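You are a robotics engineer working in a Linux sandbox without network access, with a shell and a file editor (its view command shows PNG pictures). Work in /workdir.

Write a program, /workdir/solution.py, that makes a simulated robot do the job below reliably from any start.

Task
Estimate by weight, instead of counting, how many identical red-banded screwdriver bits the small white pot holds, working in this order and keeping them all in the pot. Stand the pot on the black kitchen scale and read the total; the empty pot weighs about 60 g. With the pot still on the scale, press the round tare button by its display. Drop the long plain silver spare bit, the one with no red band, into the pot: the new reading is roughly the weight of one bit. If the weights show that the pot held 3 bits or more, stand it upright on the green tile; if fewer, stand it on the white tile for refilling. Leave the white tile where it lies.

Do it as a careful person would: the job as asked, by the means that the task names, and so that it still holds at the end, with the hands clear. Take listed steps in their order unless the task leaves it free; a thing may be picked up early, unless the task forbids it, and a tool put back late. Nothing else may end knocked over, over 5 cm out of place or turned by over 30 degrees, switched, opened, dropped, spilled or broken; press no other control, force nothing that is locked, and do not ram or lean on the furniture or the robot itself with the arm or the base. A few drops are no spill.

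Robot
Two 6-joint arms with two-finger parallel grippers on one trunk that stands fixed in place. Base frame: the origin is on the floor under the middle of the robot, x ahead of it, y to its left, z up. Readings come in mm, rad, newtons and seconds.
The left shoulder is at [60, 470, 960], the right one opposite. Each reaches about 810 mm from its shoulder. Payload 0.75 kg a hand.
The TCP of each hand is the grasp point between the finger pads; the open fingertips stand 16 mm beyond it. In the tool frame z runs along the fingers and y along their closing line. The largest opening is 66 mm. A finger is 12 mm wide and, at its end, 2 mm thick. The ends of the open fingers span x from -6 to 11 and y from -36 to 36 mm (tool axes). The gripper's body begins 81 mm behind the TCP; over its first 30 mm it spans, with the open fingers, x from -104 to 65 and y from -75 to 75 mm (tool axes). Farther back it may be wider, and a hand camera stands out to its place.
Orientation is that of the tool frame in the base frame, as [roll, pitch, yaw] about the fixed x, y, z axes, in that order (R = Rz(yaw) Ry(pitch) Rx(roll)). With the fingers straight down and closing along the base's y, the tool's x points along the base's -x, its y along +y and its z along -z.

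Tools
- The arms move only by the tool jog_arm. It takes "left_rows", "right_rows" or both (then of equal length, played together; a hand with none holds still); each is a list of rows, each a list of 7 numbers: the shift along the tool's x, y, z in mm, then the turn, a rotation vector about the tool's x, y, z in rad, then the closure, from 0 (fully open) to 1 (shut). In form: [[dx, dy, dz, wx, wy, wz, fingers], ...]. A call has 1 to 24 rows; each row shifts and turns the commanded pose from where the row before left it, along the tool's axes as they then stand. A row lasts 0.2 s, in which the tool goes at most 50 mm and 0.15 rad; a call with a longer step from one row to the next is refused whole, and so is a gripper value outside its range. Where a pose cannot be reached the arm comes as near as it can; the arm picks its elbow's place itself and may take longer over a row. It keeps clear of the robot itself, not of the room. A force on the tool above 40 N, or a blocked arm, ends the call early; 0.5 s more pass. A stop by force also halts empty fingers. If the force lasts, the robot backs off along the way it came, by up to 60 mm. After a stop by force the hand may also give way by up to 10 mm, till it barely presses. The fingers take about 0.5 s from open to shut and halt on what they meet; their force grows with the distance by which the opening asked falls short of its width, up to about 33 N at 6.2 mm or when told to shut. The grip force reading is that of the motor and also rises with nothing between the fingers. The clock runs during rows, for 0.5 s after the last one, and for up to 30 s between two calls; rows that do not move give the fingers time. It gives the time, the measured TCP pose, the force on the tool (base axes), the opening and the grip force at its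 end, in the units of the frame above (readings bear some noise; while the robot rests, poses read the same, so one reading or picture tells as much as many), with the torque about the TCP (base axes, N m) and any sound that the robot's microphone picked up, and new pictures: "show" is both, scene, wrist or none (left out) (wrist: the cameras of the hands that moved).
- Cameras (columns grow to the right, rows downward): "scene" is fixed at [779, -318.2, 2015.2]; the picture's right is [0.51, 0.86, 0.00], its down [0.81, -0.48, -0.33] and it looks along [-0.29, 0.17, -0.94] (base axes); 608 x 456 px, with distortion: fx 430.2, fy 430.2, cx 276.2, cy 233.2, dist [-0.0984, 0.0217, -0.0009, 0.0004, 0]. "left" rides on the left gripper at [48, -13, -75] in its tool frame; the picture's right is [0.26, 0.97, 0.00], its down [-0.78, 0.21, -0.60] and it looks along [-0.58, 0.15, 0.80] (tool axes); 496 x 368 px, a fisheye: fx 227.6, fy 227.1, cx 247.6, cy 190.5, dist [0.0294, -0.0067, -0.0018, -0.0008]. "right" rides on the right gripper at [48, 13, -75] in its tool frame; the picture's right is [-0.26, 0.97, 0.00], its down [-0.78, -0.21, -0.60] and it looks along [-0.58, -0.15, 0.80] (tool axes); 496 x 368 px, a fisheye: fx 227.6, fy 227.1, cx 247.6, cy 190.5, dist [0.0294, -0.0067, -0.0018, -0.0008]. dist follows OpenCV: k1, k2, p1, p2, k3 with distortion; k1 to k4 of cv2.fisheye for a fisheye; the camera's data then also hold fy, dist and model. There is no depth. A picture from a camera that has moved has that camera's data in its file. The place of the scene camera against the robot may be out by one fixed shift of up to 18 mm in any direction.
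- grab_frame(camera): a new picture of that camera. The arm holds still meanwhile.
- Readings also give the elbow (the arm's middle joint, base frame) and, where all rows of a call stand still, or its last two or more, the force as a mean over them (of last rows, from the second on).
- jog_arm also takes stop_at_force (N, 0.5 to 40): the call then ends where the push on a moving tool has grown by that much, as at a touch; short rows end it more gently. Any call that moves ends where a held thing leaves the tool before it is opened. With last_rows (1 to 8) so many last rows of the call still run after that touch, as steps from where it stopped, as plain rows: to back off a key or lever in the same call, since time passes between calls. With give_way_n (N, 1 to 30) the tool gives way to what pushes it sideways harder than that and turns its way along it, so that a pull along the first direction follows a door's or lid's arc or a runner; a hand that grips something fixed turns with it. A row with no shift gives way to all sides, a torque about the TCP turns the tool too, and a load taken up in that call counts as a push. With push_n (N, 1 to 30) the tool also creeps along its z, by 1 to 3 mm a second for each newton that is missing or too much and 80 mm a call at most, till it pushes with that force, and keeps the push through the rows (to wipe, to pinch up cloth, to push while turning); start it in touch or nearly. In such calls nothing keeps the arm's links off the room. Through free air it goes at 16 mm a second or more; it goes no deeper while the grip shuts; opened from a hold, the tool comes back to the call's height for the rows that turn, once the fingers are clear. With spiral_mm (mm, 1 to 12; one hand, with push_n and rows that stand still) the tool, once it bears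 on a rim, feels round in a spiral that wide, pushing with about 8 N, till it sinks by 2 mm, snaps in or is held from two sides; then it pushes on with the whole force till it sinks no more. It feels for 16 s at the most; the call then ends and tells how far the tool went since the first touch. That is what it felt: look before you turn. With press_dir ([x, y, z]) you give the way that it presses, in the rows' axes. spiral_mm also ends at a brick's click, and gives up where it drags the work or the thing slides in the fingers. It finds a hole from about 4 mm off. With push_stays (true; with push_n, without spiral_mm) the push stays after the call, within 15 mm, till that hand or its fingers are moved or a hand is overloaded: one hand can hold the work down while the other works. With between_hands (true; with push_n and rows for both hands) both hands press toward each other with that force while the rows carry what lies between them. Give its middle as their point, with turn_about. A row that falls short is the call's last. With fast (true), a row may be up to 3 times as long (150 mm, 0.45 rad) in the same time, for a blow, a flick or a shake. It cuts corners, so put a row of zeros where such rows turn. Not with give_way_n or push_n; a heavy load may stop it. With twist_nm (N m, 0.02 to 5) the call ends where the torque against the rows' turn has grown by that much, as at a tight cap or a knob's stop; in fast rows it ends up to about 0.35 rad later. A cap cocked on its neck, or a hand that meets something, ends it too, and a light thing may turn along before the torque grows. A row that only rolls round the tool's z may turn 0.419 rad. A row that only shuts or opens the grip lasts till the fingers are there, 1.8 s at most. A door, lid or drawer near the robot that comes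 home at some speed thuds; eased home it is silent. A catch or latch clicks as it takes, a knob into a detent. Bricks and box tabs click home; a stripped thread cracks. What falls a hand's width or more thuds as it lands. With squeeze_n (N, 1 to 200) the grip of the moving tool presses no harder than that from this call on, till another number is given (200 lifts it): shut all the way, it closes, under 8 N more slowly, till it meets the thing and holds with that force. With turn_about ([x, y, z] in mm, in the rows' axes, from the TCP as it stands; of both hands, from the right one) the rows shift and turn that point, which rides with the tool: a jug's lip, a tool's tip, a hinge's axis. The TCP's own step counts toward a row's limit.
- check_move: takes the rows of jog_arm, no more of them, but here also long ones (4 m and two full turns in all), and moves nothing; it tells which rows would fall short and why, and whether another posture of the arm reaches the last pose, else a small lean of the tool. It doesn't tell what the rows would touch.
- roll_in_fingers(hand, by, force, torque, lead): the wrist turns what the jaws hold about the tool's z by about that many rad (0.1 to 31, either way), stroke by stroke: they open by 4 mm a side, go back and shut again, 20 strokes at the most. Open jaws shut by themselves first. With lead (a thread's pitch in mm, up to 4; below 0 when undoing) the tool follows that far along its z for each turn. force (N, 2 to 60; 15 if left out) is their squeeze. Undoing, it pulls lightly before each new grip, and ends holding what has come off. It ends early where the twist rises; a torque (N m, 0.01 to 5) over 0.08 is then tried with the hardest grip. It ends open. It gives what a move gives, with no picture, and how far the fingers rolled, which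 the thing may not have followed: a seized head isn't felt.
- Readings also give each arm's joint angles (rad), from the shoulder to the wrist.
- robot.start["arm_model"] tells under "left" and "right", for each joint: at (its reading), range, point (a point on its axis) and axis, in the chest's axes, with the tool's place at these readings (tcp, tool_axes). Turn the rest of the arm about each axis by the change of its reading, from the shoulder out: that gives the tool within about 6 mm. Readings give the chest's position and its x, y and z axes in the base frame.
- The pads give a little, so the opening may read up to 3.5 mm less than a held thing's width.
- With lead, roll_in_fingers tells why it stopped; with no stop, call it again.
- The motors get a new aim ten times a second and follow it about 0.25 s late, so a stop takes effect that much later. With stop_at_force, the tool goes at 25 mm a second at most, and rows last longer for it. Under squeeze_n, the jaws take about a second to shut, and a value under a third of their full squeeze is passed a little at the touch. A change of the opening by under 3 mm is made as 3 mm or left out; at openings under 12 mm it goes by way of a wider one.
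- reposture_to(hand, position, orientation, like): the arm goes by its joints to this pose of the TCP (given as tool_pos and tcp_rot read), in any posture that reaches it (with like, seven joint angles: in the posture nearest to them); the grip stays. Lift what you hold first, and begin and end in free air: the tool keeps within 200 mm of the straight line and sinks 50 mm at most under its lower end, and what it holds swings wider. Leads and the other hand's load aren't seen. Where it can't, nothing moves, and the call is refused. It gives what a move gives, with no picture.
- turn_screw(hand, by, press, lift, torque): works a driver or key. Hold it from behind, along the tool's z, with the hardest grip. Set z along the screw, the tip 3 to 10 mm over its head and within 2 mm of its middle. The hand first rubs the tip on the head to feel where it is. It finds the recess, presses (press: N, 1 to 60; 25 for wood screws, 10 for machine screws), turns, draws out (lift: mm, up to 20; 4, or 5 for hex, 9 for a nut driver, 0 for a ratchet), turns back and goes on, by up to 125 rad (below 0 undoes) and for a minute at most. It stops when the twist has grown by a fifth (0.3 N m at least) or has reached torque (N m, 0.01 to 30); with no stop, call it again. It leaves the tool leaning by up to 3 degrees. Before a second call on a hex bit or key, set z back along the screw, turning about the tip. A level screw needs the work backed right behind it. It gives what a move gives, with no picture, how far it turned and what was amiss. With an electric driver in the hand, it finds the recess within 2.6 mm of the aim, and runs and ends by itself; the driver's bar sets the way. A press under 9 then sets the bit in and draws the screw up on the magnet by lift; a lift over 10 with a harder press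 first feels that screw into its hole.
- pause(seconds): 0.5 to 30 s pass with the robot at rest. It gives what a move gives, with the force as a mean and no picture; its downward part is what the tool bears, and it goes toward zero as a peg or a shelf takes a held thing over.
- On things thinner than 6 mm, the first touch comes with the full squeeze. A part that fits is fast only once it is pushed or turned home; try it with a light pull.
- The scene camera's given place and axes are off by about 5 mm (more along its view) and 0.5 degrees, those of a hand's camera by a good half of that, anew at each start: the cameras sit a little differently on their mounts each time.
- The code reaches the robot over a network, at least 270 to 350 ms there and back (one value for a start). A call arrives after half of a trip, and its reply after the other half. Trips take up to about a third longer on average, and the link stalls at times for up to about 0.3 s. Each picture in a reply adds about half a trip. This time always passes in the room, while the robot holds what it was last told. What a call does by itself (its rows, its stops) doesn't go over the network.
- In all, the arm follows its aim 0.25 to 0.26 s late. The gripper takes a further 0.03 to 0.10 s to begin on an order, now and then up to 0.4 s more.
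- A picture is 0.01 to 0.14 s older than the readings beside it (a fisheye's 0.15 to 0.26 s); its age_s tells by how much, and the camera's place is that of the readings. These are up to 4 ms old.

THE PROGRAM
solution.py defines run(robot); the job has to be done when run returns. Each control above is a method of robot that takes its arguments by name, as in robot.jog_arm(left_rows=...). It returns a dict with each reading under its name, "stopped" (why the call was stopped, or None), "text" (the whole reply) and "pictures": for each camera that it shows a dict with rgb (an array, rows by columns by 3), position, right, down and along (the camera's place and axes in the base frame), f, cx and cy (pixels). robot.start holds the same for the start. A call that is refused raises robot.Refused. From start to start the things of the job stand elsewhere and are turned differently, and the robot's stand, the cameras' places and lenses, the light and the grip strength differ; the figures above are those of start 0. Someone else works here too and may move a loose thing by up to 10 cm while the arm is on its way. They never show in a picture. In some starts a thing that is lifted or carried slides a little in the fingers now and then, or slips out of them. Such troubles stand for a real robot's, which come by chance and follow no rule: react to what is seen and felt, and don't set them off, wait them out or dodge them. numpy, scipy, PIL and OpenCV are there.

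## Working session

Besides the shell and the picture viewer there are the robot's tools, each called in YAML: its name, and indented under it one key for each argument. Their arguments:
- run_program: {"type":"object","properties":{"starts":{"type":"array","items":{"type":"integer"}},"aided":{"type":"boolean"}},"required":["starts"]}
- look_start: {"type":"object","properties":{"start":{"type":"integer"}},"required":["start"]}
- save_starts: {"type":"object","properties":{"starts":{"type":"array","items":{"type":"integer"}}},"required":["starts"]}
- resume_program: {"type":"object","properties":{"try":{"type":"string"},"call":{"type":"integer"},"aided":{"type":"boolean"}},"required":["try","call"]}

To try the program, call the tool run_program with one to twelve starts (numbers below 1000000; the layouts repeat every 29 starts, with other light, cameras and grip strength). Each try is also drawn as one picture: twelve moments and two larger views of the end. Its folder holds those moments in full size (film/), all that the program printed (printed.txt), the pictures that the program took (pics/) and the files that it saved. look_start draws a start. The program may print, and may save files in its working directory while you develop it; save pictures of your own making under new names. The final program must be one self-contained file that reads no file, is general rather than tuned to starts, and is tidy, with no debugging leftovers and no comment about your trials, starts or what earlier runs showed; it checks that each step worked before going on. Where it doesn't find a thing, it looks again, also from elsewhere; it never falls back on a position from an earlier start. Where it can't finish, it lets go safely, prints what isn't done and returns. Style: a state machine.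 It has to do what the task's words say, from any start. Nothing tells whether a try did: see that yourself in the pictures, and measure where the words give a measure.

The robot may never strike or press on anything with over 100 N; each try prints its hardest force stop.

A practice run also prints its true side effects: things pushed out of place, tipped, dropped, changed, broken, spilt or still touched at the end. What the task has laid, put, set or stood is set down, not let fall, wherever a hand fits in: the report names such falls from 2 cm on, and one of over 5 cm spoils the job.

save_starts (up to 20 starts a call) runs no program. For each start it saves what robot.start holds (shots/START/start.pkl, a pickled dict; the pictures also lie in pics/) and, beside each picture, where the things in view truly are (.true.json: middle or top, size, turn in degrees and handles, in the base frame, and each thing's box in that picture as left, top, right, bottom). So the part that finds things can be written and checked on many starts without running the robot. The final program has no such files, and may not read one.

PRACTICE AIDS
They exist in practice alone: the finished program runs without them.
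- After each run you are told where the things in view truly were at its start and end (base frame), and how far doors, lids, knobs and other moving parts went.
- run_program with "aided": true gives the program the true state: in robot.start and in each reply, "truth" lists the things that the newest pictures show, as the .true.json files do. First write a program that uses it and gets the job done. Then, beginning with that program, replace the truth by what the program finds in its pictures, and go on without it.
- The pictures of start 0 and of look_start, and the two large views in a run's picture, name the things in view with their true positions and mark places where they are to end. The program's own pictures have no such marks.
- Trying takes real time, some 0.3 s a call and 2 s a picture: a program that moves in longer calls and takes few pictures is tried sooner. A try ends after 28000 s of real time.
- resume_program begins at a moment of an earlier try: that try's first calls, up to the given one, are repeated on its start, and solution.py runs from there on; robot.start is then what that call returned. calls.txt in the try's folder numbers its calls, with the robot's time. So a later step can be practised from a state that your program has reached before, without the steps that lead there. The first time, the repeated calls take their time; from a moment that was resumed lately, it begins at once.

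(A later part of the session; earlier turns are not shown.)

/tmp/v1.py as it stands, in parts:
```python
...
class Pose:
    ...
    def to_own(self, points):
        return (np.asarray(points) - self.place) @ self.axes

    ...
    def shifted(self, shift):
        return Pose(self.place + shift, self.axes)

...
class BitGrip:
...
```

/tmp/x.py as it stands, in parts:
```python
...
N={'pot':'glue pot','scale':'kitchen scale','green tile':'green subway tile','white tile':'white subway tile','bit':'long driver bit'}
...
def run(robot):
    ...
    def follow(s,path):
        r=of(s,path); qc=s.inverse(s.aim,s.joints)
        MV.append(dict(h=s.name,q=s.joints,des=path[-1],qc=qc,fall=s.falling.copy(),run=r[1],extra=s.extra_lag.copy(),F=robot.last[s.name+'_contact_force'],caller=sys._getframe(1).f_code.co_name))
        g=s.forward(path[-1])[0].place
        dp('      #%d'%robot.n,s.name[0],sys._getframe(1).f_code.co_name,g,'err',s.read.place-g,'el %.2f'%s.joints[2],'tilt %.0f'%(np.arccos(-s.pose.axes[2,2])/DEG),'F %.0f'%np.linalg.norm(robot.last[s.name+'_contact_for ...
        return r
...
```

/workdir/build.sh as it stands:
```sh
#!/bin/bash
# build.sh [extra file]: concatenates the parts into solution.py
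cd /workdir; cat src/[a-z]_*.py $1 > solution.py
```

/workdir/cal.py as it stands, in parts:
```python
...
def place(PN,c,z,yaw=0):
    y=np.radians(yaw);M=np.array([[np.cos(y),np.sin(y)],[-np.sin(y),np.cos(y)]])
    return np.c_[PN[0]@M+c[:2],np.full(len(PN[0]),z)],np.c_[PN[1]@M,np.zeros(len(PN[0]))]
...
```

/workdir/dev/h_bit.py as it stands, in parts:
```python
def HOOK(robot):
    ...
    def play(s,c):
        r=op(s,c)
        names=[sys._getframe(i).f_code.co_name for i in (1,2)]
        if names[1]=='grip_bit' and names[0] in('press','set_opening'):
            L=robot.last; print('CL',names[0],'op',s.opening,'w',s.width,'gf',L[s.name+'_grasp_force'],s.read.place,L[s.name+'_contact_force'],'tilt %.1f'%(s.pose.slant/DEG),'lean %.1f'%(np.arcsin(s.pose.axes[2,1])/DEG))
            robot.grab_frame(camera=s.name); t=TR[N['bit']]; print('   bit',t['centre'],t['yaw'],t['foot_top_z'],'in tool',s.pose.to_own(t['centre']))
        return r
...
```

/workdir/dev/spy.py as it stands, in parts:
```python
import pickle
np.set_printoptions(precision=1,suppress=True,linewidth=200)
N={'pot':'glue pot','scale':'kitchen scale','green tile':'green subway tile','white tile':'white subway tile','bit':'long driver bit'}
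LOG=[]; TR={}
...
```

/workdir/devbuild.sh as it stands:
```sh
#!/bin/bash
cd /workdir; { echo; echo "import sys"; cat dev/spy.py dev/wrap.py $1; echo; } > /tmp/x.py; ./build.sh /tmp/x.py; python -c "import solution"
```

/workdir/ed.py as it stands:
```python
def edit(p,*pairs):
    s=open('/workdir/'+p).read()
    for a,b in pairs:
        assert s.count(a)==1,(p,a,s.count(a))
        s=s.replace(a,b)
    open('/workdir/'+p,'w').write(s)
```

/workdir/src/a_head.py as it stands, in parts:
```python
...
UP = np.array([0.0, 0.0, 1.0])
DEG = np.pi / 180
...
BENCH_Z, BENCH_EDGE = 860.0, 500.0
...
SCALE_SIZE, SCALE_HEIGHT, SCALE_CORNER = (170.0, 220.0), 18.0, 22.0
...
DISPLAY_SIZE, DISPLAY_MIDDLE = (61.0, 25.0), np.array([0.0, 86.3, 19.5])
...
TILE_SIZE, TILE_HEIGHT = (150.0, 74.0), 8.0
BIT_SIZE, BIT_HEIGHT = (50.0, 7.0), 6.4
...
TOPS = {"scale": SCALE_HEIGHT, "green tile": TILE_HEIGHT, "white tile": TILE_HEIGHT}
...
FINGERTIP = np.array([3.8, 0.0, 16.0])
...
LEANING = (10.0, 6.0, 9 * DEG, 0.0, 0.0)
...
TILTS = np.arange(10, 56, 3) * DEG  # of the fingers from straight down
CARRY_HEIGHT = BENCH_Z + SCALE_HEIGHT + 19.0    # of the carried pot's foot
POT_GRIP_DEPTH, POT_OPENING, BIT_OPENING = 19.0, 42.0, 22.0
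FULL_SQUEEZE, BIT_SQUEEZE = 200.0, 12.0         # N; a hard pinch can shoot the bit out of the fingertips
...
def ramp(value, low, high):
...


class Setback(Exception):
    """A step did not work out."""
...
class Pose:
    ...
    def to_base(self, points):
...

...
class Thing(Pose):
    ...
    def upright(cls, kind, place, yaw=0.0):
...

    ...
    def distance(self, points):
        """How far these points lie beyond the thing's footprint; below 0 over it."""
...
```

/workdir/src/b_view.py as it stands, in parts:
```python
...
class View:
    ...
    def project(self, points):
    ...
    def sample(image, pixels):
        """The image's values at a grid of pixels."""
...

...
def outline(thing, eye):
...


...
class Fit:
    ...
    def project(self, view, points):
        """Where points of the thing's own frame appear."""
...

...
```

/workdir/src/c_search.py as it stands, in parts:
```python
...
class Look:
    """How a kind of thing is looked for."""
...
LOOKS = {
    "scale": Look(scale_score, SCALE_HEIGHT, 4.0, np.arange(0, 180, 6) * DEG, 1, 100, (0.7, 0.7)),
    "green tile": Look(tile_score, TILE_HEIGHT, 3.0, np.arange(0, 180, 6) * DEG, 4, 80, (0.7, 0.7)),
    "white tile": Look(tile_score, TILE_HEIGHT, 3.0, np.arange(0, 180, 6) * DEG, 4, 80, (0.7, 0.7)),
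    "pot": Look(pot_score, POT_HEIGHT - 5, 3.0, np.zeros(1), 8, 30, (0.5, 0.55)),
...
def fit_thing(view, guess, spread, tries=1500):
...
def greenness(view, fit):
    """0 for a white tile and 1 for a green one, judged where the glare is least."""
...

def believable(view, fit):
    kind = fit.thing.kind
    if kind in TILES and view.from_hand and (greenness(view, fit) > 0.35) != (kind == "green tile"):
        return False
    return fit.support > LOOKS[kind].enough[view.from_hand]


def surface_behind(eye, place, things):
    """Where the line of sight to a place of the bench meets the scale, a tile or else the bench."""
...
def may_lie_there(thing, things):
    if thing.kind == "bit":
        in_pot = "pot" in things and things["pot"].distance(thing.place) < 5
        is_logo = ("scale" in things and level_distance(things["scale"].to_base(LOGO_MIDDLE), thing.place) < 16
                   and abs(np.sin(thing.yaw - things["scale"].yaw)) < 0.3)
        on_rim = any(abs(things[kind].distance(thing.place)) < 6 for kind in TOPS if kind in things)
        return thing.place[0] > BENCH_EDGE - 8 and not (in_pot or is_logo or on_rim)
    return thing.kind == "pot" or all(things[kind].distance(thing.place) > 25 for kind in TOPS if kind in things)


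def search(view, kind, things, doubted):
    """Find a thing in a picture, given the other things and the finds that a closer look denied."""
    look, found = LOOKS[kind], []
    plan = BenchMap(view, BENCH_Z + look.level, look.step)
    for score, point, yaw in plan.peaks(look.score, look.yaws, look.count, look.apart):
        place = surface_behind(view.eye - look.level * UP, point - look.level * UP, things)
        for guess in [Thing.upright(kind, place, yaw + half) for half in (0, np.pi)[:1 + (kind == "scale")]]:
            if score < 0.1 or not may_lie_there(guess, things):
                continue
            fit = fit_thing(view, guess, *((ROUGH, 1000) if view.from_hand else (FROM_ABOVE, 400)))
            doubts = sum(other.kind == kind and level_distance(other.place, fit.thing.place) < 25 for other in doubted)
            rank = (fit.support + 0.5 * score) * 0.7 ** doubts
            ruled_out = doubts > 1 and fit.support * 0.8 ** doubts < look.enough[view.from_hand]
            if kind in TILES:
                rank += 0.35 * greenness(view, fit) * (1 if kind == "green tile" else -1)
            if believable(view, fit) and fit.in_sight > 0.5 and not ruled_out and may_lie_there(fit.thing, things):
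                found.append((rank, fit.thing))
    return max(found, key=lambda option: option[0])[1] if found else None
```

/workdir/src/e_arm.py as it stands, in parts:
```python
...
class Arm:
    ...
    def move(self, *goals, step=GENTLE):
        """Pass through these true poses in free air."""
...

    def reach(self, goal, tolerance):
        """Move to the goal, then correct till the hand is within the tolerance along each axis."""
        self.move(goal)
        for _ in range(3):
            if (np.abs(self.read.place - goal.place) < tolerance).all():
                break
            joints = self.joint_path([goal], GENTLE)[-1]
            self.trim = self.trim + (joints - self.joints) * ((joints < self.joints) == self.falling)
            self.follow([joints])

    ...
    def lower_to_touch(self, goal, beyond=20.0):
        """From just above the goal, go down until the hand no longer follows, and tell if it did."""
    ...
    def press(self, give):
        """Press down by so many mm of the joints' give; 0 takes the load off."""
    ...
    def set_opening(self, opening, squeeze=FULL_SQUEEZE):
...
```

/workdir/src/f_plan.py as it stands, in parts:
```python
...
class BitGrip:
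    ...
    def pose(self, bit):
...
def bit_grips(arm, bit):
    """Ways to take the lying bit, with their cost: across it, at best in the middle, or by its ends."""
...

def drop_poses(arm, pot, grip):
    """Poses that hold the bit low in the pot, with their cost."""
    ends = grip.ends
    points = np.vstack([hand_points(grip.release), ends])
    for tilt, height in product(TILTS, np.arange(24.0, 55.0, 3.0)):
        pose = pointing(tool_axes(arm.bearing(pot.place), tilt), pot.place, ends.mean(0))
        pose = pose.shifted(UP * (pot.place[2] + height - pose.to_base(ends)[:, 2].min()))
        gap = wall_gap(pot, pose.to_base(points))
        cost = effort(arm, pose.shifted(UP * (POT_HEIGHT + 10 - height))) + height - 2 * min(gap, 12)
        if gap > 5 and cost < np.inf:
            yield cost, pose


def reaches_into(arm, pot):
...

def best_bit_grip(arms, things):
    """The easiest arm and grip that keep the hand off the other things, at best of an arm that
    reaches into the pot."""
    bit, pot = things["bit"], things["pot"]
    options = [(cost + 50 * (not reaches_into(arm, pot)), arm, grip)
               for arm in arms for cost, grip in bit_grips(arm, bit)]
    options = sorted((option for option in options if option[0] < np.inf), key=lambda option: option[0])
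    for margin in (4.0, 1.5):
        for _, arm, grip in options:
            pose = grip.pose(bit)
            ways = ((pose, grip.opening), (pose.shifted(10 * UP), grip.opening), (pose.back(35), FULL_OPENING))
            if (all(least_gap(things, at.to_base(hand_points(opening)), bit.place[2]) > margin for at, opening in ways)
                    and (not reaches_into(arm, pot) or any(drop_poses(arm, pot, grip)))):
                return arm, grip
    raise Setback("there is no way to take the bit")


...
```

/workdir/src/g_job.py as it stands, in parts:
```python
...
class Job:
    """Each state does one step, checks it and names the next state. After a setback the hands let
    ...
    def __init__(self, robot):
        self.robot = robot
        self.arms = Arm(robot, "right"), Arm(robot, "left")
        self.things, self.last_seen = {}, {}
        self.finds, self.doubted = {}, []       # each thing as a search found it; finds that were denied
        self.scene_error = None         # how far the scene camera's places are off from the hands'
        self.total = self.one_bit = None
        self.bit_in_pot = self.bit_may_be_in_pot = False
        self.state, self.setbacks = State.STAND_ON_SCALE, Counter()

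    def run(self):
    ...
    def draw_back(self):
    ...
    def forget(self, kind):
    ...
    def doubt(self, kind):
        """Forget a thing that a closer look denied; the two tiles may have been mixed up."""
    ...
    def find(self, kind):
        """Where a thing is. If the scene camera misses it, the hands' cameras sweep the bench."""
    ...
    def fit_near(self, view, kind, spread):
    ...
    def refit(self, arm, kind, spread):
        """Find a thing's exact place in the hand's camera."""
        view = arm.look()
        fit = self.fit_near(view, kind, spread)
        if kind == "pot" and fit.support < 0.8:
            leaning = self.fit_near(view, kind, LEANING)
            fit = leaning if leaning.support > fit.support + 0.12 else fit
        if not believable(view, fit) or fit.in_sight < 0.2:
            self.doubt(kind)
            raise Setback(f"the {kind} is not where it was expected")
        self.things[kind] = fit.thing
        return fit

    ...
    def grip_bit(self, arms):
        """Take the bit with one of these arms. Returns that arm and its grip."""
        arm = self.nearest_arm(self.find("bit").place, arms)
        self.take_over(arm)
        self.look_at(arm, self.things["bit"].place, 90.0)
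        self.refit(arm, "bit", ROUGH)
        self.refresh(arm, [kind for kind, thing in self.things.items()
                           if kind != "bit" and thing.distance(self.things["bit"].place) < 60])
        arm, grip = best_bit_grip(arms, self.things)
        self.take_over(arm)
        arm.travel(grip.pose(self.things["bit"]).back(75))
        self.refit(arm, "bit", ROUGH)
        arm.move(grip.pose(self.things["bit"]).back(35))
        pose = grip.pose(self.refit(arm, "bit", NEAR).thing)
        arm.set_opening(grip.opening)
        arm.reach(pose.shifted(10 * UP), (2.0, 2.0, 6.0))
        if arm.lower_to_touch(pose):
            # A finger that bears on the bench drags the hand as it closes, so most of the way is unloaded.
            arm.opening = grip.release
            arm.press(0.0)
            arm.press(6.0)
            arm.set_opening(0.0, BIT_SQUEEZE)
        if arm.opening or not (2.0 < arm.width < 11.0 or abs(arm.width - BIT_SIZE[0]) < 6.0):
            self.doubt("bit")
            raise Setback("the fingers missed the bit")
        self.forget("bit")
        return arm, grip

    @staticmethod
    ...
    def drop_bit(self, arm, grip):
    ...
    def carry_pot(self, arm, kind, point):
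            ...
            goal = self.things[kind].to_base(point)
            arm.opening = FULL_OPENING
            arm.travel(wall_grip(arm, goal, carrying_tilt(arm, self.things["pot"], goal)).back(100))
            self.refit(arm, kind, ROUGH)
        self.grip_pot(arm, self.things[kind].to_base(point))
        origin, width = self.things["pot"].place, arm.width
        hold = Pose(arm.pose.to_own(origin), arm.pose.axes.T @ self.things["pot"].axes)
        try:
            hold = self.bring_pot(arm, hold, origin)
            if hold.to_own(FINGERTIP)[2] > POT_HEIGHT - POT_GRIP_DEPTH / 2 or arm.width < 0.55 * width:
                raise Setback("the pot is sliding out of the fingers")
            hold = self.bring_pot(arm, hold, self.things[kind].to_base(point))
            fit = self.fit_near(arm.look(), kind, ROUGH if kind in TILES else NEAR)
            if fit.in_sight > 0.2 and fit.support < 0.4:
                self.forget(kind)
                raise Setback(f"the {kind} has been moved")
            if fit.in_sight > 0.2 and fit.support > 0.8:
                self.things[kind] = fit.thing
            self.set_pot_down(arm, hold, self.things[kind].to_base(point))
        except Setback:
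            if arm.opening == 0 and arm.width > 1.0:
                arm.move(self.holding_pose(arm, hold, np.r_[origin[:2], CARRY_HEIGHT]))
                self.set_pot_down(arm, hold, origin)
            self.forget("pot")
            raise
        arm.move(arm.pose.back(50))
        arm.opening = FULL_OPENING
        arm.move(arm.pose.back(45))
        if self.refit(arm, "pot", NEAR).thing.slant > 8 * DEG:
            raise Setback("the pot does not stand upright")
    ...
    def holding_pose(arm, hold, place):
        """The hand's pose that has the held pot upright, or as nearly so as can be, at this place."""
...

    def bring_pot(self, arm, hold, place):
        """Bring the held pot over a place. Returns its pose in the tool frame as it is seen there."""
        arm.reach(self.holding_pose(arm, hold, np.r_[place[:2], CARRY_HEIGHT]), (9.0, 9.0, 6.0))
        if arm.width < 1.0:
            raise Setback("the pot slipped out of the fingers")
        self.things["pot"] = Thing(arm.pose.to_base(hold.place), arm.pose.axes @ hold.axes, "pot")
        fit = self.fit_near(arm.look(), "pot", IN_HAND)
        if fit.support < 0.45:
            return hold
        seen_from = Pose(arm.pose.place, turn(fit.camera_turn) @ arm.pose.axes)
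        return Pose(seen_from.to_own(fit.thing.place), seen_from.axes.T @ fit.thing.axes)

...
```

```bash
cd /workdir && cat > /tmp/e.py <<'E'
from ed import edit
edit('src/a_head.py',
('CARRY_HEIGHT = BENCH_Z + SCALE_HEIGHT + 19.0    # of the carried pot\'s foot',
 'CARRY_HEIGHT = BENCH_Z + SCALE_HEIGHT + 27.0    # of the carried pot\'s foot, before the arm sags under it'))
edit('src/c_search.py',
('np.arange(0, 180, 6) * DEG, 1, 100, (0.7, 0.7)),','np.arange(0, 180, 6) * DEG, 1, 100, (0.6, 0.7)),'),
('''    "green tile": Look(tile_score, TILE_HEIGHT, 3.0, np.arange(0, 180, 6) * DEG, 4, 80, (0.7, 0.7)),
    "white tile": Look(tile_score, TILE_HEIGHT, 3.0, np.arange(0, 180, 6) * DEG, 4, 80, (0.7, 0.7)),''',
'''    "green tile": Look(tile_score, TILE_HEIGHT, 3.0, np.arange(0, 180, 6) * DEG, 4, 80, (0.55, 0.7)),
    "white tile": Look(tile_score, TILE_HEIGHT, 3.0, np.arange(0, 180, 6) * DEG, 4, 80, (0.55, 0.7)),'''),
('''def believable(view, fit):''','''def display_light(view, fit):
    """1 if the scale is light where its display should be, and 0 if it is dark there. This tells
    its two ends apart when glare hides the display's outline."""
    along, across = np.meshgrid(np.linspace(-27, 27, 19), np.linspace(-10, 10, 7))
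    pixels = fit.project(view, DISPLAY_MIDDLE + np.stack([along, across, 0 * along], -1))
    return ramp(np.percentile(view.sample(view.light, pixels), 40) - np.median(view.light), -0.5, 0.0)


def believable(view, fit):'''),
('''        on_rim = any(abs(things[kind].distance(thing.place)) < 6 for kind in TOPS if kind in things)
        return thing.place[0] > BENCH_EDGE - 8 and not (in_pot or is_logo or on_rim)''',
'''        on_rim = any(abs(things[kind].distance(thing.place)) < 6 for kind in TOPS if kind in things)
        ends = thing.to_base(np.outer([-0.5, 0.5], [BIT_SIZE[0], 0, 0]))
        is_corner = any(things[kind].distance(thing.place) < 0 < things[kind].distance(ends).max() + 6
                        for kind in TILES if kind in things)
        return thing.place[0] > BENCH_EDGE - 8 and not (in_pot or is_logo or on_rim or is_corner)'''),
('''                rank += 0.35 * greenness(view, fit) * (1 if kind == "green tile" else -1)
''','''                rank += 0.35 * greenness(view, fit) * (1 if kind == "green tile" else -1)
            elif kind == "scale":
                rank += 0.3 * display_light(view, fit)
'''))
edit('src/f_plan.py',
('''def drop_poses(arm, pot, grip):''','''def may_catch(grip, bit):
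    """Whether a fingertip comes down by the bench's edge so low that it may catch behind it."""
    tips = grip.pose(bit).to_base(FINGERTIP + np.outer([-0.5, 0.5], [0, grip.opening, 0]))
    outer, inner = tips[np.argsort(tips[:, 0])]
    return outer[0] < BENCH_EDGE + 7 and outer[2] < inner[2] + 1.5


def drop_poses(arm, pot, grip):'''),
('''def best_bit_grip(arms, things):
    """The easiest arm and grip that keep the hand off the other things, at best of an arm that
    reaches into the pot."""
    bit, pot = things["bit"], things["pot"]
    options = [(cost + 50 * (not reaches_into(arm, pot)), arm, grip)
               for arm in arms for cost, grip in bit_grips(arm, bit)]
    options = sorted((option for option in options if option[0] < np.inf), key=lambda option: option[0])
''','''def best_bit_grip(arms, things, missed):
    """The easiest arm and grip that keep the hand off the other things, at best of an arm that
    reaches into the pot, and unlike the grips that have missed."""
    bit, pot = things["bit"], things["pot"]

    def drawback(arm, grip):
        repeats = sum(np.linalg.norm(grip.axes - other.axes) < 0.25 for other in missed)
        return 50 * (not reaches_into(arm, pot)) + 20 * may_catch(grip, bit) + 5 * repeats

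    options = sorted(((cost + drawback(arm, grip), arm, grip) for arm in arms for cost, grip in bit_grips(arm, bit)
                      if cost < np.inf), key=lambda option: option[0])
'''))
edit('src/g_job.py',
('''        self.bit_in_pot = self.bit_may_be_in_pot = False
''','''        self.bit_in_pot = self.bit_may_be_in_pot = False
        self.missed_grips = []
'''),
('''        if kind == "pot" and fit.support < 0.8:
            leaning = self.fit_near(view, kind, LEANING)
            fit = leaning if leaning.support > fit.support + 0.12 else fit
''','''        if kind in ("pot", "scale") and fit.support < 0.8:      # the pot may lean, the scale face the other way
            other = (self.fit_near(view, kind, LEANING) if kind == "pot"
                     else fit_thing(view, Thing.upright(kind, fit.thing.place, fit.thing.yaw + np.pi), spread))
            fit = other if other.support > fit.support + 0.12 else fit
'''),
('best_bit_grip(arms, self.things)','best_bit_grip(arms, self.things, self.missed_grips)'),
('''        if arm.lower_to_touch(pose):
            # A finger that bears on the bench drags the hand as it closes, so most of the way is unloaded.
            arm.opening = grip.release
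            arm.press(0.0)
            arm.press(6.0)
            arm.set_opening(0.0, BIT_SQUEEZE)
        if arm.opening or not (2.0 < arm.width < 11.0 or abs(arm.width - BIT_SIZE[0]) < 6.0):
            self.doubt("bit")
            raise Setback("the fingers missed the bit")
        self.forget("bit")
        return arm, grip
''','''        if not (arm.lower_to_touch(pose) and self.pinch_bit(arm, grip)):
            self.missed_grips.append(grip)
            self.doubt("bit")
            raise Setback("the fingers missed the bit")
        self.forget("bit")
        return arm, grip

    @staticmethod
    def pinch_bit(arm, grip):
        """Close the fingers that touch down round the bit, and tell if they hold it."""
        # A finger that bears on the bench drags the hand as it closes, so most of the way is unloaded.
        arm.opening = grip.release
        arm.press(0.0)
        arm.press(6.0)
        arm.set_opening(0.0, BIT_SQUEEZE)
        for give in np.arange(0.0, -13.0, -2.0):
            if arm.width > grip.release - 2.0:      # a finger has caught on something, so ease up
                arm.press(give)
        return grip.release - 12.0 < arm.width < grip.release - 2.0 and arm.width > 2.0
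'''),
('''        try:
            hold = self.bring_pot(arm, hold, origin)
''','''        # The arm may misread its height by a centimetre; the standing pot shows by how much.
        support = surface_behind(origin + 1000 * UP, np.r_[origin[:2], BENCH_Z], self.things)
        lifted = np.r_[origin[:2], CARRY_HEIGHT + np.clip(origin[2] - support[2], -5.0, 12.0)]
        try:
            hold = self.bring_pot(arm, hold, lifted)
'''),
('''            hold = self.bring_pot(arm, hold, self.things[kind].to_base(point))
''','''            hold = self.bring_pot(arm, hold, lifted, np.r_[self.things[kind].to_base(point)[:2], lifted[2]])
'''),
('arm.move(self.holding_pose(arm, hold, np.r_[origin[:2], CARRY_HEIGHT]))','arm.move(self.holding_pose(arm, hold, lifted))'),
('''    def bring_pot(self, arm, hold, place):
        """Bring the held pot over a place. Returns its pose in the tool frame as it is seen there."""
        arm.reach(self.holding_pose(arm, hold, np.r_[place[:2], CARRY_HEIGHT]), (9.0, 9.0, 6.0))
''','''    def bring_pot(self, arm, hold, *places):
        """Carry the held pot through these places. Returns its pose in the tool frame as it is then seen."""
        *way, goal = (self.holding_pose(arm, hold, place) for place in places)
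        arm.reach(goal, (9.0, 9.0, 6.0), way)
'''))
edit('src/e_arm.py',
('''    def reach(self, goal, tolerance):
        """Move to the goal, then correct till the hand is within the tolerance along each axis."""
        self.move(goal)
''','''    def reach(self, goal, tolerance, way=()):
        """Move along the way to the goal, then correct till the hand is within the tolerance along each axis."""
        self.move(*way, goal)
'''))
E
python /tmp/e.py && ./devbuild.sh && export OMP_NUM_THREADS=1 OPENBLAS_NUM_THREADS=1; (python t_scene.py 500 570 > /tmp/s1.txt 2>&1 &  (python t_scene.py 570 600; python t_scene.py 0 40) > /tmp/s2.txt 2>&1; wait); cat /tmp/s1.txt /tmp/s2.txt | grep -E "NONE|BAD|yaw -?1[0-9][0-9]|Error|error"; cat /tmp/s1.txt /tmp/s2.txt | wc -l
```

```text
535 scale [3.9 5.9] z-1 yaw -0.2 | gre 4 | whi 3 | pot 1 | bit 40 BAD 5.8s
30 scale [-13.4   2.6] z0 yaw 0.2 | gre 611 BAD | whi 610 BAD | pot 2 | bit 2 6.7s
140
```

```bash
cd /workdir && cat > /tmp/e.py <<'E'
from ed import edit
edit('src/g_job.py',('return grip.release - 12.0 < arm.width < grip.release - 2.0 and arm.width > 2.0','return max(grip.release - 12.0, 2.0) < arm.width < grip.release - 2.0'))
E
python /tmp/e.py
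cat > dev/h_edge.py <<'E'
def HOOK(robot):
    op=Arm.play
    def play(s,c,**k):
        r=op(s,c,**k)
        names=[sys._getframe(i).f_code.co_name for i in (1,2)]
        if names[1]=='pinch_bit':
            L=robot.last; print('CL',names[0],'op',s.opening,'w',s.width,'gf',L[s.name+'_grasp_force'],s.read.place,'Fz',L[s.name+'_contact_force'][2],'lean %.1f'%(np.arcsin(s.pose.axes[2,1])/DEG))
        return r
    Arm.play=play
    if FORCE:
        globals()['may_catch']=lambda g,b: False
        ob=BitGrip.pose
        BitGrip.pose=lambda s,b: ob(s,b).shifted(np.array([-1.5,0,0]))
    def r(s):
        s.find('scale'); s.find('pot')
        for i in range(2):
            try:
                arm,grip=s.grip_bit(s.arms); arm.move(arm.pose.shifted(10*UP)); robot.grab_frame(camera=arm.name); t=TR[N['bit']]
                print('HELD',arm.width,'in tool',arm.pose.to_own(t['centre']))
                s.drop_bit(arm,grip); break
            except Setback as e: print(e); s.draw_back()
    Job.run=r
E
(echo "FORCE=True"; cat dev/h_edge.py) > /tmp/h.py; ./devbuild.sh /tmp/h.py
```

```text
(no output)
```

run_program:
  starts: [16255,19303,537,540]
  aided: true

```text
start 16255: the program ran to its end; ended at 74 s after 33 calls; force stops 0; side effects: none; picture: runs/042_start16255/film.png
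truly, at the start (base frame, mm): glue pot middle [621.0, -247.0, 885.0], turned 174.0 degrees; kitchen scale pan top [620.0, -97.0, 878.0], turned 180.0 degrees; kitchen scale tare button middle [565.0, 7.0, 879.0], slid to -0.0 (shut 0.0, open 2.0); long driver bit middle [509.0, -289.0, 863.0], turned 83.0 degrees; green subway tile middle [568.0, 145.0, 864.0], turned 95.0 degrees; white subway tile middle [619.0, -398.0, 864.0], turned 124.0 degrees; driver bit middle [624.0, -258.0, 873.0], turned 174.0 degrees; driver bit middle [625.0, -247.0, 873.0], turned 174.0 degrees; driver bit middle [627.0, -237.0, 873.0], turned 174.0 degrees; kitchen scale middle [620.0, -79.0, 869.0], turned 180.0 degrees
truly, at the end (base frame, mm): glue pot middle [621.0, -247.0, 885.0], turned 174.0 degrees; kitchen scale pan top [620.0, -97.0, 878.0], turned 180.0 degrees; kitchen scale tare button middle [565.0, 7.0, 879.0], slid to -0.0 (shut 0.0, open 2.0); long driver bit middle [616.0, -252.0, 868.0], turned -6.0 degrees; green subway tile middle [568.0, 145.0, 864.0], turned 95.0 degrees; white subway tile middle [619.0, -398.0, 864.0], turned 124.0 degrees; driver bit middle [626.0, -246.0, 873.0], turned 171.0 degrees; driver bit middle [627.0, -237.0, 873.0], turned 174.0 degrees; driver bit middle [626.0, -247.0, 867.0], turned 172.0 degrees; driver bit middle [624.0, -259.0, 867.0], turned 175.0 degrees; driver bit middle [627.0, -237.0, 867.0], turned 174.0 degrees; driver bit middle [619.0, -267.0, 867.0], turned 175.0 degrees; kitchen scale middle [620.0, -79.0, 869.0], turned 180.0 degrees; maple rail middle [850.0, -130.0, 869.0], turned -90.0 degrees; trim bench middle drawer middle [681.0, -100.0, 719.0], slid to 0.0 (shut 0.0, open 360.0); pink string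 line middle [780.0, -559.0, 862.0]
truly, parts that move: kitchen scale tare button slides from 0 (shut) to 2 (open) mm: -0 at the start, -0 to -0 on the way, -0 at the end; trim bench middle drawer slides from 0 (shut) to 360 (open) mm: 0 at the start, 0 to 0 on the way, 0 at the end; trim bench right drawer slides from 0 (shut) to 360 (open) mm: 0 at the start, 0 to 0 on the way, 0 at the end
[43] CL press op 13.0 w 19.9 gf 20.8 [ 508.8 -283.2  876.3] Fz 8.7 lean -0.2
[45] CL press op 13.0 w 19.1 gf 17.2 [ 508.5 -283.2  876.2] Fz 12.8 lean -0.2
[51] CL set_opening op 0.0 w 18.9 gf 11.9 [ 508.5 -282.9  876.2] Fz 12.6 lean -0.2
[52] CL press op 0.0 w 18.9 gf 11.4 [ 508.4 -282.8  876.4] Fz 4.1 lean -0.2
[54] CL press op 0.0 w 17.5 gf 10.7 [ 507.6 -283.   876.4] Fz 4.6 lean 0.1
[56] CL press op 0.0 w 17.3 gf 10.0 [ 507.5 -283.   876.4] Fz 3.8 lean 0.1
[57] CL press op 0.0 w 5.2 gf 26.9 [ 505.2 -284.2  876.9] Fz 1.7 lean 0.8
[59] HELD 5.5 in tool [ 4.1 -1.3 14.1]

start 19303: the program ran to its end; ended at 65 s after 29 calls; force stops 0; side effects: none; picture: runs/042_start19303/film.png
truly, at the start (base frame, mm): glue pot middle [695.0, -235.0, 885.0], turned 65.0 degrees; kitchen scale pan top [620.0, -67.0, 878.0], turned 180.0 degrees; kitchen scale tare button middle [565.0, 37.0, 879.0], slid to -0.0 (shut 0.0, open 2.0); long driver bit middle [507.0, -321.0, 863.0], turned -78.0 degrees; green subway tile middle [629.0, 195.0, 864.0], turned 120.0 degrees; white subway tile middle [657.0, -491.0, 864.0], turned 95.0 degrees; kitchen scale middle [620.0, -49.0, 869.0], turned 180.0 degrees
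truly, at the end (base frame, mm): glue pot middle [695.0, -235.0, 885.0], turned 65.0 degrees; kitchen scale pan top [620.0, -67.0, 878.0], turned 180.0 degrees; kitchen scale tare button middle [565.0, 37.0, 879.0], slid to -0.0 (shut 0.0, open 2.0); long driver bit middle [697.0, -225.0, 879.0], turned -158.0 degrees; green subway tile middle [629.0, 195.0, 864.0], turned 120.0 degrees; white subway tile middle [657.0, -491.0, 864.0], turned 95.0 degrees; driver bit middle [683.0, -235.0, 873.0], turned 65.0 degrees; driver bit middle [693.0, -239.0, 873.0], turned 65.0 degrees; driver bit middle [703.0, -244.0, 873.0], turned 65.0 degrees; driver bit middle [683.0, -235.0, 867.0], turned 65.0 degrees; driver bit middle [693.0, -239.0, 867.0], turned 65.0 degrees; driver bit middle [703.0, -244.0, 867.0], turned 65.0 degrees; maple rail middle [850.0, -130.0, 869.0], turned -90.0 degrees; kitchen scale middle [620.0, -49.0, 869.0], turned 180.0 degrees; trim bench middle drawer middle [681.0, -100.0, 719.0], slid to 0.0 (shut 0.0, open 360.0); pink string line middle [780.0, -559.0, 862.0]
truly, parts that move: kitchen scale tare button slides from 0 (shut) to 2 (open) mm: -0 at the start, -0 to -0 on the way, -0 at the end; trim bench middle drawer slides from 0 (shut) to 360 (open) mm: 0 at the start, 0 to 0 on the way, 0 at the end; trim bench right drawer slides from 0 (shut) to 360 (open) mm: 0 at the start, 0 to 0 on the way, 0 at the end
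[42] CL press op 13.0 w 14.0 gf 2.1 [ 505.8 -319.5  876. ] Fz 5.4 lean -0.6
[43] CL press op 13.0 w 14.0 gf 2.4 [ 506.1 -319.6  875.7] Fz 17.9 lean -0.8
[47] CL set_opening op 0.0 w 5.6 gf 12.5 [ 505.4 -319.4  876. ] Fz 13.6 lean -0.8
[48] HELD 5.6 in tool [ 2.4 -0.8 13.4]

start 537: the program ran to its end; ended at 63 s after 29 calls; force stops 0; side effects: none; picture: runs/042_start537/film.png
truly, at the start (base frame, mm): glue pot middle [621.0, -247.0, 885.0], turned 174.0 degrees; kitchen scale pan top [620.0, -97.0, 878.0], turned 180.0 degrees; kitchen scale tare button middle [565.0, 7.0, 879.0], slid to -0.0 (shut 0.0, open 2.0); long driver bit middle [509.0, -289.0, 863.0], turned 83.0 degrees; green subway tile middle [568.0, 145.0, 864.0], turned 95.0 degrees; white subway tile middle [619.0, -398.0, 864.0], turned 124.0 degrees; driver bit middle [624.0, -258.0, 873.0], turned 174.0 degrees; driver bit middle [625.0, -247.0, 873.0], turned 174.0 degrees; driver bit middle [627.0, -237.0, 873.0], turned 174.0 degrees; kitchen scale middle [620.0, -79.0, 869.0], turned 180.0 degrees
truly, at the end (base frame, mm): glue pot middle [621.0, -247.0, 885.0], turned 174.0 degrees; kitchen scale pan top [620.0, -97.0, 878.0], turned 180.0 degrees; kitchen scale tare button middle [565.0, 7.0, 879.0], slid to -0.0 (shut 0.0, open 2.0); long driver bit middle [613.0, -248.0, 879.0], turned 32.0 degrees; green subway tile middle [568.0, 145.0, 864.0], turned 95.0 degrees; white subway tile middle [619.0, -398.0, 864.0], turned 124.0 degrees; driver bit middle [625.0, -247.0, 873.0], turned 173.0 degrees; driver bit middle [625.0, -260.0, 873.0], turned 176.0 degrees; driver bit middle [627.0, -237.0, 873.0], turned 174.0 degrees; driver bit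 middle [625.0, -248.0, 867.0], turned 174.0 degrees; driver bit middle [624.0, -258.0, 867.0], turned 174.0 degrees; driver bit middle [627.0, -237.0, 867.0], turned 174.0 degrees; kitchen scale middle [620.0, -79.0, 869.0], turned 180.0 degrees; maple rail middle [850.0, -130.0, 869.0], turned -90.0 degrees; trim bench middle drawer middle [681.0, -100.0, 719.0], slid to 0.0 (shut 0.0, open 360.0); pink string line middle [780.0, -559.0, 862.0]
truly, parts that move: kitchen scale tare button slides from 0 (shut) to 2 (open) mm: -0 at the start, -0 to -0 on the way, -0 at the end; trim bench middle drawer slides from 0 (shut) to 360 (open) mm: 0 at the start, 0 to 0 on the way, 0 at the end; trim bench right drawer slides from 0 (shut) to 360 (open) mm: 0 at the start, 0 to 0 on the way, 0 at the end
[43] CL press op 13.0 w 13.2 gf 2.5 [ 506.2 -285.1  876.6] Fz 6.0 lean -0.1
[44] CL press op 13.0 w 14.0 gf 3.7 [ 506.7 -285.2  876.3] Fz 18.7 lean -0.1
[47] CL set_opening op 0.0 w 5.5 gf 13.0 [ 506.5 -284.6  876.6] Fz 9.8 lean -0.5
[48] HELD 5.5 in tool [ 4.1 -1.2 13.9]

start 540: the program ran to its end; ended at 69 s after 30 calls; force stops 0; side effects: none; picture: runs/042_start540/film.png
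truly, at the start (base frame, mm): glue pot middle [695.0, -235.0, 885.0], turned 65.0 degrees; kitchen scale pan top [620.0, -67.0, 878.0], turned -180.0 degrees; kitchen scale tare button middle [565.0, 37.0, 879.0], slid to -0.0 (shut 0.0, open 2.0); long driver bit middle [507.0, -321.0, 863.0], turned -78.0 degrees; green subway tile middle [629.0, 195.0, 864.0], turned 120.0 degrees; white subway tile middle [657.0, -491.0, 864.0], turned 95.0 degrees; kitchen scale middle [620.0, -49.0, 869.0], turned -180.0 degrees
truly, at the end (base frame, mm): glue pot middle [695.0, -235.0, 885.0], turned 65.0 degrees; kitchen scale pan top [620.0, -67.0, 878.0], turned -180.0 degrees; kitchen scale tare button middle [565.0, 37.0, 879.0], slid to -0.0 (shut 0.0, open 2.0); long driver bit middle [688.0, -233.0, 879.0], turned 173.0 degrees; green subway tile middle [629.0, 195.0, 864.0], turned 120.0 degrees; white subway tile middle [657.0, -491.0, 864.0], turned 95.0 degrees; driver bit middle [693.0, -239.0, 873.0], turned 65.0 degrees; driver bit middle [683.0, -234.0, 873.0], turned 65.0 degrees; driver bit middle [703.0, -244.0, 873.0], turned 65.0 degrees; driver bit middle [693.0, -239.0, 867.0], turned 65.0 degrees; driver bit middle [683.0, -234.0, 867.0], turned 65.0 degrees; driver bit middle [703.0, -244.0, 867.0], turned 65.0 degrees; maple rail middle [850.0, -130.0, 869.0], turned -90.0 degrees; kitchen scale middle [620.0, -49.0, 869.0], turned -180.0 degrees; trim bench middle drawer middle [681.0, -100.0, 719.0], slid to 0.0 (shut 0.0, open 360.0); pink string line middle [780.0, -559.0, 862.0]
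truly, parts that move: kitchen scale tare button slides from 0 (shut) to 2 (open) mm: -0 at the start, -0 to -0 on the way, -0 at the end; trim bench middle drawer slides from 0 (shut) to 360 (open) mm: 0 at the start, 0 to 0 on the way, 0 at the end; trim bench right drawer slides from 0 (shut) to 360 (open) mm: 0 at the start, 0 to 0 on the way, 0 at the end
[46] CL press op 13.0 w 14.6 gf 4.5 [ 505.6 -315.1  875.9] Fz 11.0 lean -0.6
[47] CL press op 13.0 w 14.6 gf 4.2 [ 505.7 -315.1  875.7] Fz 19.7 lean -0.9
[50] CL set_opening op 0.0 w 5.8 gf 10.4 [ 506.1 -314.6  876.1] Fz 14.5 lean -1.2
[52] HELD 5.8 in tool [ 6.2 -0.4 13. ]
```

```bash
cd /workdir && (echo "FORCE=False"; cat dev/h_edge.py) > /tmp/h.py; ./devbuild.sh /tmp/h.py
```

```text
(no output)
```

run_program:
  starts: [16255,19303,537,540]
  aided: true

```text
start 16255: the program ran to its end; ended at 89 s after 40 calls; force stops 0; side effects: none; picture: runs/043_start16255/film.png
truly, at the start (base frame, mm): glue pot middle [621.0, -247.0, 885.0], turned 174.0 degrees; kitchen scale pan top [620.0, -97.0, 878.0], turned 180.0 degrees; kitchen scale tare button middle [565.0, 7.0, 879.0], slid to -0.0 (shut 0.0, open 2.0); long driver bit middle [509.0, -289.0, 863.0], turned 83.0 degrees; green subway tile middle [568.0, 145.0, 864.0], turned 95.0 degrees; white subway tile middle [619.0, -398.0, 864.0], turned 124.0 degrees; driver bit middle [624.0, -258.0, 873.0], turned 174.0 degrees; driver bit middle [625.0, -247.0, 873.0], turned 174.0 degrees; driver bit middle [627.0, -237.0, 873.0], turned 174.0 degrees; kitchen scale middle [620.0, -79.0, 869.0], turned 180.0 degrees
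truly, at the end (base frame, mm): glue pot middle [622.0, -246.0, 885.0], turned 174.0 degrees; kitchen scale pan top [620.0, -97.0, 878.0], turned 180.0 degrees; kitchen scale tare button middle [565.0, 7.0, 879.0], slid to -0.0 (shut 0.0, open 2.0); long driver bit middle [619.0, -239.0, 867.0], turned -9.0 degrees; green subway tile middle [568.0, 145.0, 864.0], turned 95.0 degrees; white subway tile middle [619.0, -398.0, 864.0], turned 124.0 degrees; driver bit middle [625.0, -258.0, 873.0], turned 174.0 degrees; driver bit middle [627.0, -248.0, 873.0], turned 173.0 degrees; driver bit middle [627.0, -247.0, 867.0], turned 174.0 degrees; driver bit middle [628.0, -234.0, 867.0], turned 170.0 degrees; driver bit middle [625.0, -226.0, 867.0], turned 171.0 degrees; kitchen scale middle [620.0, -79.0, 869.0], turned 180.0 degrees; trim bench middle drawer middle [681.0, -100.0, 719.0], slid to 0.0 (shut 0.0, open 360.0); maple rail middle [850.0, -130.0, 869.0], turned -90.0 degrees; trim bench right drawer middle [681.0, -527.0, 719.0], slid to 0.0 (shut 0.0, open 360.0); pink string line middle [780.0, -559.0, 862.0]
truly, parts that move: kitchen scale tare button slides from 0 (shut) to 2 (open) mm: -0 at the start, -0 to -0 on the way, -0 at the end; trim bench middle drawer slides from 0 (shut) to 360 (open) mm: 0 at the start, 0 to 0 on the way, 0 at the end; trim bench right drawer slides from 0 (shut) to 360 (open) mm: 0 at the start, 0 to 0 on the way, 0 at the end
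[29] the bit is not where it was expected
[72] CL press op 13.0 w 13.9 gf 3.5 [ 560.1 -261.3  881.9] Fz 10.2 lean -0.1
[73] CL press op 13.0 w 13.6 gf 2.8 [ 560.  -261.4  881.8] Fz 15.1 lean -0.4
[75] CL set_opening op 0.0 w 5.9 gf 11.2 [ 560.1 -260.2  882.1] Fz 12.1 lean -0.3
[77] HELD 5.9 in tool [-4.7  2.9 23.4]

start 19303: the program ran to its end; ended at 63 s after 29 calls; force stops 0; side effects: none; picture: runs/043_start19303/film.png
truly, at the start (base frame, mm): glue pot middle [695.0, -235.0, 885.0], turned 65.0 degrees; kitchen scale pan top [620.0, -67.0, 878.0], turned 180.0 degrees; kitchen scale tare button middle [565.0, 37.0, 879.0], slid to -0.0 (shut 0.0, open 2.0); long driver bit middle [507.0, -321.0, 863.0], turned -78.0 degrees; green subway tile middle [629.0, 195.0, 864.0], turned 120.0 degrees; white subway tile middle [657.0, -491.0, 864.0], turned 95.0 degrees; kitchen scale middle [620.0, -49.0, 869.0], turned 180.0 degrees
truly, at the end (base frame, mm): glue pot middle [695.0, -235.0, 885.0], turned 65.0 degrees; kitchen scale pan top [620.0, -67.0, 878.0], turned 180.0 degrees; kitchen scale tare button middle [565.0, 37.0, 879.0], slid to -0.0 (shut 0.0, open 2.0); long driver bit middle [692.0, -235.0, 879.0], turned -173.0 degrees; green subway tile middle [629.0, 195.0, 864.0], turned 120.0 degrees; white subway tile middle [657.0, -491.0, 864.0], turned 95.0 degrees; driver bit middle [693.0, -239.0, 873.0], turned 65.0 degrees; driver bit middle [683.0, -235.0, 873.0], turned 65.0 degrees; driver bit middle [703.0, -244.0, 873.0], turned 65.0 degrees; driver bit middle [693.0, -239.0, 867.0], turned 65.0 degrees; driver bit middle [683.0, -235.0, 867.0], turned 65.0 degrees; driver bit middle [703.0, -244.0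, 867.0], turned 65.0 degrees; maple rail middle [850.0, -130.0, 869.0], turned -90.0 degrees; kitchen scale middle [620.0, -49.0, 869.0], turned 180.0 degrees; trim bench middle drawer middle [681.0, -100.0, 719.0], slid to 0.0 (shut 0.0, open 360.0); pink string line middle [780.0, -559.0, 862.0]
truly, parts that move: kitchen scale tare button slides from 0 (shut) to 2 (open) mm: -0 at the start, -0 to -0 on the way, -0 at the end; trim bench middle drawer slides from 0 (shut) to 360 (open) mm: 0 at the start, 0 to 0 on the way, 0 at the end; trim bench right drawer slides from 0 (shut) to 360 (open) mm: 0 at the start, 0 to 0 on the way, 0 at the end
[40] CL press op 13.0 w 13.3 gf 0.2 [ 510.3 -317.3  877.2] Fz 3.7 lean 6.3
[42] CL press op 13.0 w 12.6 gf 0.1 [ 510.6 -317.2  877.1] Fz 10.9 lean 6.1
[44] CL set_opening op 0.0 w 5.2 gf 14.5 [ 512.5 -317.   876.4] Fz 15.8 lean 5.7
[46] HELD 5.2 in tool [ 3.4  0.  14. ]

start 537: the program ran to its end; ended at 64 s after 29 calls; force stops 0; side effects: none; picture: runs/043_start537/film.png
truly, at the start (base frame, mm): glue pot middle [621.0, -247.0, 885.0], turned 174.0 degrees; kitchen scale pan top [620.0, -97.0, 878.0], turned 180.0 degrees; kitchen scale tare button middle [565.0, 7.0, 879.0], slid to -0.0 (shut 0.0, open 2.0); long driver bit middle [509.0, -289.0, 863.0], turned 83.0 degrees; green subway tile middle [568.0, 145.0, 864.0], turned 95.0 degrees; white subway tile middle [619.0, -398.0, 864.0], turned 124.0 degrees; driver bit middle [624.0, -258.0, 873.0], turned 174.0 degrees; driver bit middle [625.0, -247.0, 873.0], turned 174.0 degrees; driver bit middle [627.0, -237.0, 873.0], turned 174.0 degrees; kitchen scale middle [620.0, -79.0, 869.0], turned 180.0 degrees
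truly, at the end (base frame, mm): glue pot middle [621.0, -247.0, 885.0], turned 174.0 degrees; kitchen scale pan top [620.0, -97.0, 878.0], turned 180.0 degrees; kitchen scale tare button middle [565.0, 7.0, 879.0], slid to -0.0 (shut 0.0, open 2.0); long driver bit middle [618.0, -252.0, 868.0], turned -6.0 degrees; green subway tile middle [568.0, 145.0, 864.0], turned 95.0 degrees; white subway tile middle [619.0, -398.0, 864.0], turned 124.0 degrees; driver bit middle [626.0, -246.0, 873.0], turned 170.0 degrees; driver bit middle [627.0, -237.0, 873.0], turned 174.0 degrees; driver bit middle [626.0, -247.0, 867.0], turned 173.0 degrees; driver bit middle [624.0, -259.0, 867.0], turned 175.0 degrees; driver bit middle [627.0, -237.0, 867.0], turned 174.0 degrees; driver bit middle [620.0, -267.0, 867.0], turned 175.0 degrees; kitchen scale middle [620.0, -79.0, 869.0], turned 180.0 degrees; maple rail middle [850.0, -130.0, 869.0], turned -90.0 degrees; trim bench middle drawer middle [681.0, -100.0, 719.0], slid to 0.0 (shut 0.0, open 360.0); pink string line middle [780.0, -559.0, 862.0]
truly, parts that move: kitchen scale tare button slides from 0 (shut) to 2 (open) mm: -0 at the start, -0 to -0 on the way, -0 at the end; trim bench middle drawer slides from 0 (shut) to 360 (open) mm: 0 at the start, 0 to 0 on the way, 0 at the end; trim bench right drawer slides from 0 (shut) to 360 (open) mm: 0 at the start, 0 to 0 on the way, 0 at the end
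[43] CL press op 13.0 w 13.0 gf 1.7 [ 513.9 -283.8  877.4] Fz 2.8 lean 6.1
[44] CL press op 13.0 w 11.8 gf 0.0 [ 514.1 -283.8  877.1] Fz 14.3 lean 6.0
[46] CL set_opening op 0.0 w 5.5 gf 11.6 [ 516.  -284.   876.9] Fz 11.5 lean 5.4
[48] HELD 5.5 in tool [ 6.3 -1.1 13.9]

start 540: the program ran to its end; ended at 66 s after 29 calls; force stops 0; side effects: none; picture: runs/043_start540/film.png
truly, at the start (base frame, mm): glue pot middle [695.0, -235.0, 885.0], turned 65.0 degrees; kitchen scale pan top [620.0, -67.0, 878.0], turned -180.0 degrees; kitchen scale tare button middle [565.0, 37.0, 879.0], slid to -0.0 (shut 0.0, open 2.0); long driver bit middle [507.0, -321.0, 863.0], turned -78.0 degrees; green subway tile middle [629.0, 195.0, 864.0], turned 120.0 degrees; white subway tile middle [657.0, -491.0, 864.0], turned 95.0 degrees; kitchen scale middle [620.0, -49.0, 869.0], turned -180.0 degrees
truly, at the end (base frame, mm): glue pot middle [695.0, -235.0, 885.0], turned 65.0 degrees; kitchen scale pan top [620.0, -67.0, 878.0], turned -180.0 degrees; kitchen scale tare button middle [565.0, 37.0, 879.0], slid to -0.0 (shut 0.0, open 2.0); long driver bit middle [690.0, -236.0, 879.0], turned -172.0 degrees; green subway tile middle [629.0, 195.0, 864.0], turned 120.0 degrees; white subway tile middle [657.0, -491.0, 864.0], turned 95.0 degrees; driver bit middle [693.0, -239.0, 873.0], turned 65.0 degrees; driver bit middle [683.0, -234.0, 873.0], turned 65.0 degrees; driver bit middle [703.0, -244.0, 873.0], turned 65.0 degrees; driver bit middle [693.0, -239.0, 867.0], turned 65.0 degrees; driver bit middle [683.0, -234.0, 867.0], turned 65.0 degrees; driver bit middle [703.0, -244.0, 867.0], turned 65.0 degrees; maple rail middle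 [850.0, -130.0, 869.0], turned -90.0 degrees; kitchen scale middle [620.0, -49.0, 869.0], turned -180.0 degrees; trim bench middle drawer middle [681.0, -100.0, 719.0], slid to 0.0 (shut 0.0, open 360.0); pink string line middle [780.0, -559.0, 862.0]
truly, parts that move: kitchen scale tare button slides from 0 (shut) to 2 (open) mm: -0 at the start, -0 to -0 on the way, -0 at the end; trim bench middle drawer slides from 0 (shut) to 360 (open) mm: 0 at the start, 0 to 0 on the way, 0 at the end; trim bench right drawer slides from 0 (shut) to 360 (open) mm: 0 at the start, 0 to 0 on the way, 0 at the end
[43] CL press op 13.0 w 13.2 gf 0.6 [ 508.9 -315.6  877.2] Fz 2.7 lean 6.6
[45] CL press op 13.0 w 12.7 gf 0.0 [ 509.2 -315.6  877.1] Fz 9.6 lean 6.4
[47] CL set_opening op 0.0 w 5.5 gf 14.4 [ 510.5 -315.5  876.6] Fz 12.7 lean 6.0
[48] HELD 5.5 in tool [ 4.6 -0.6 13.6]
```

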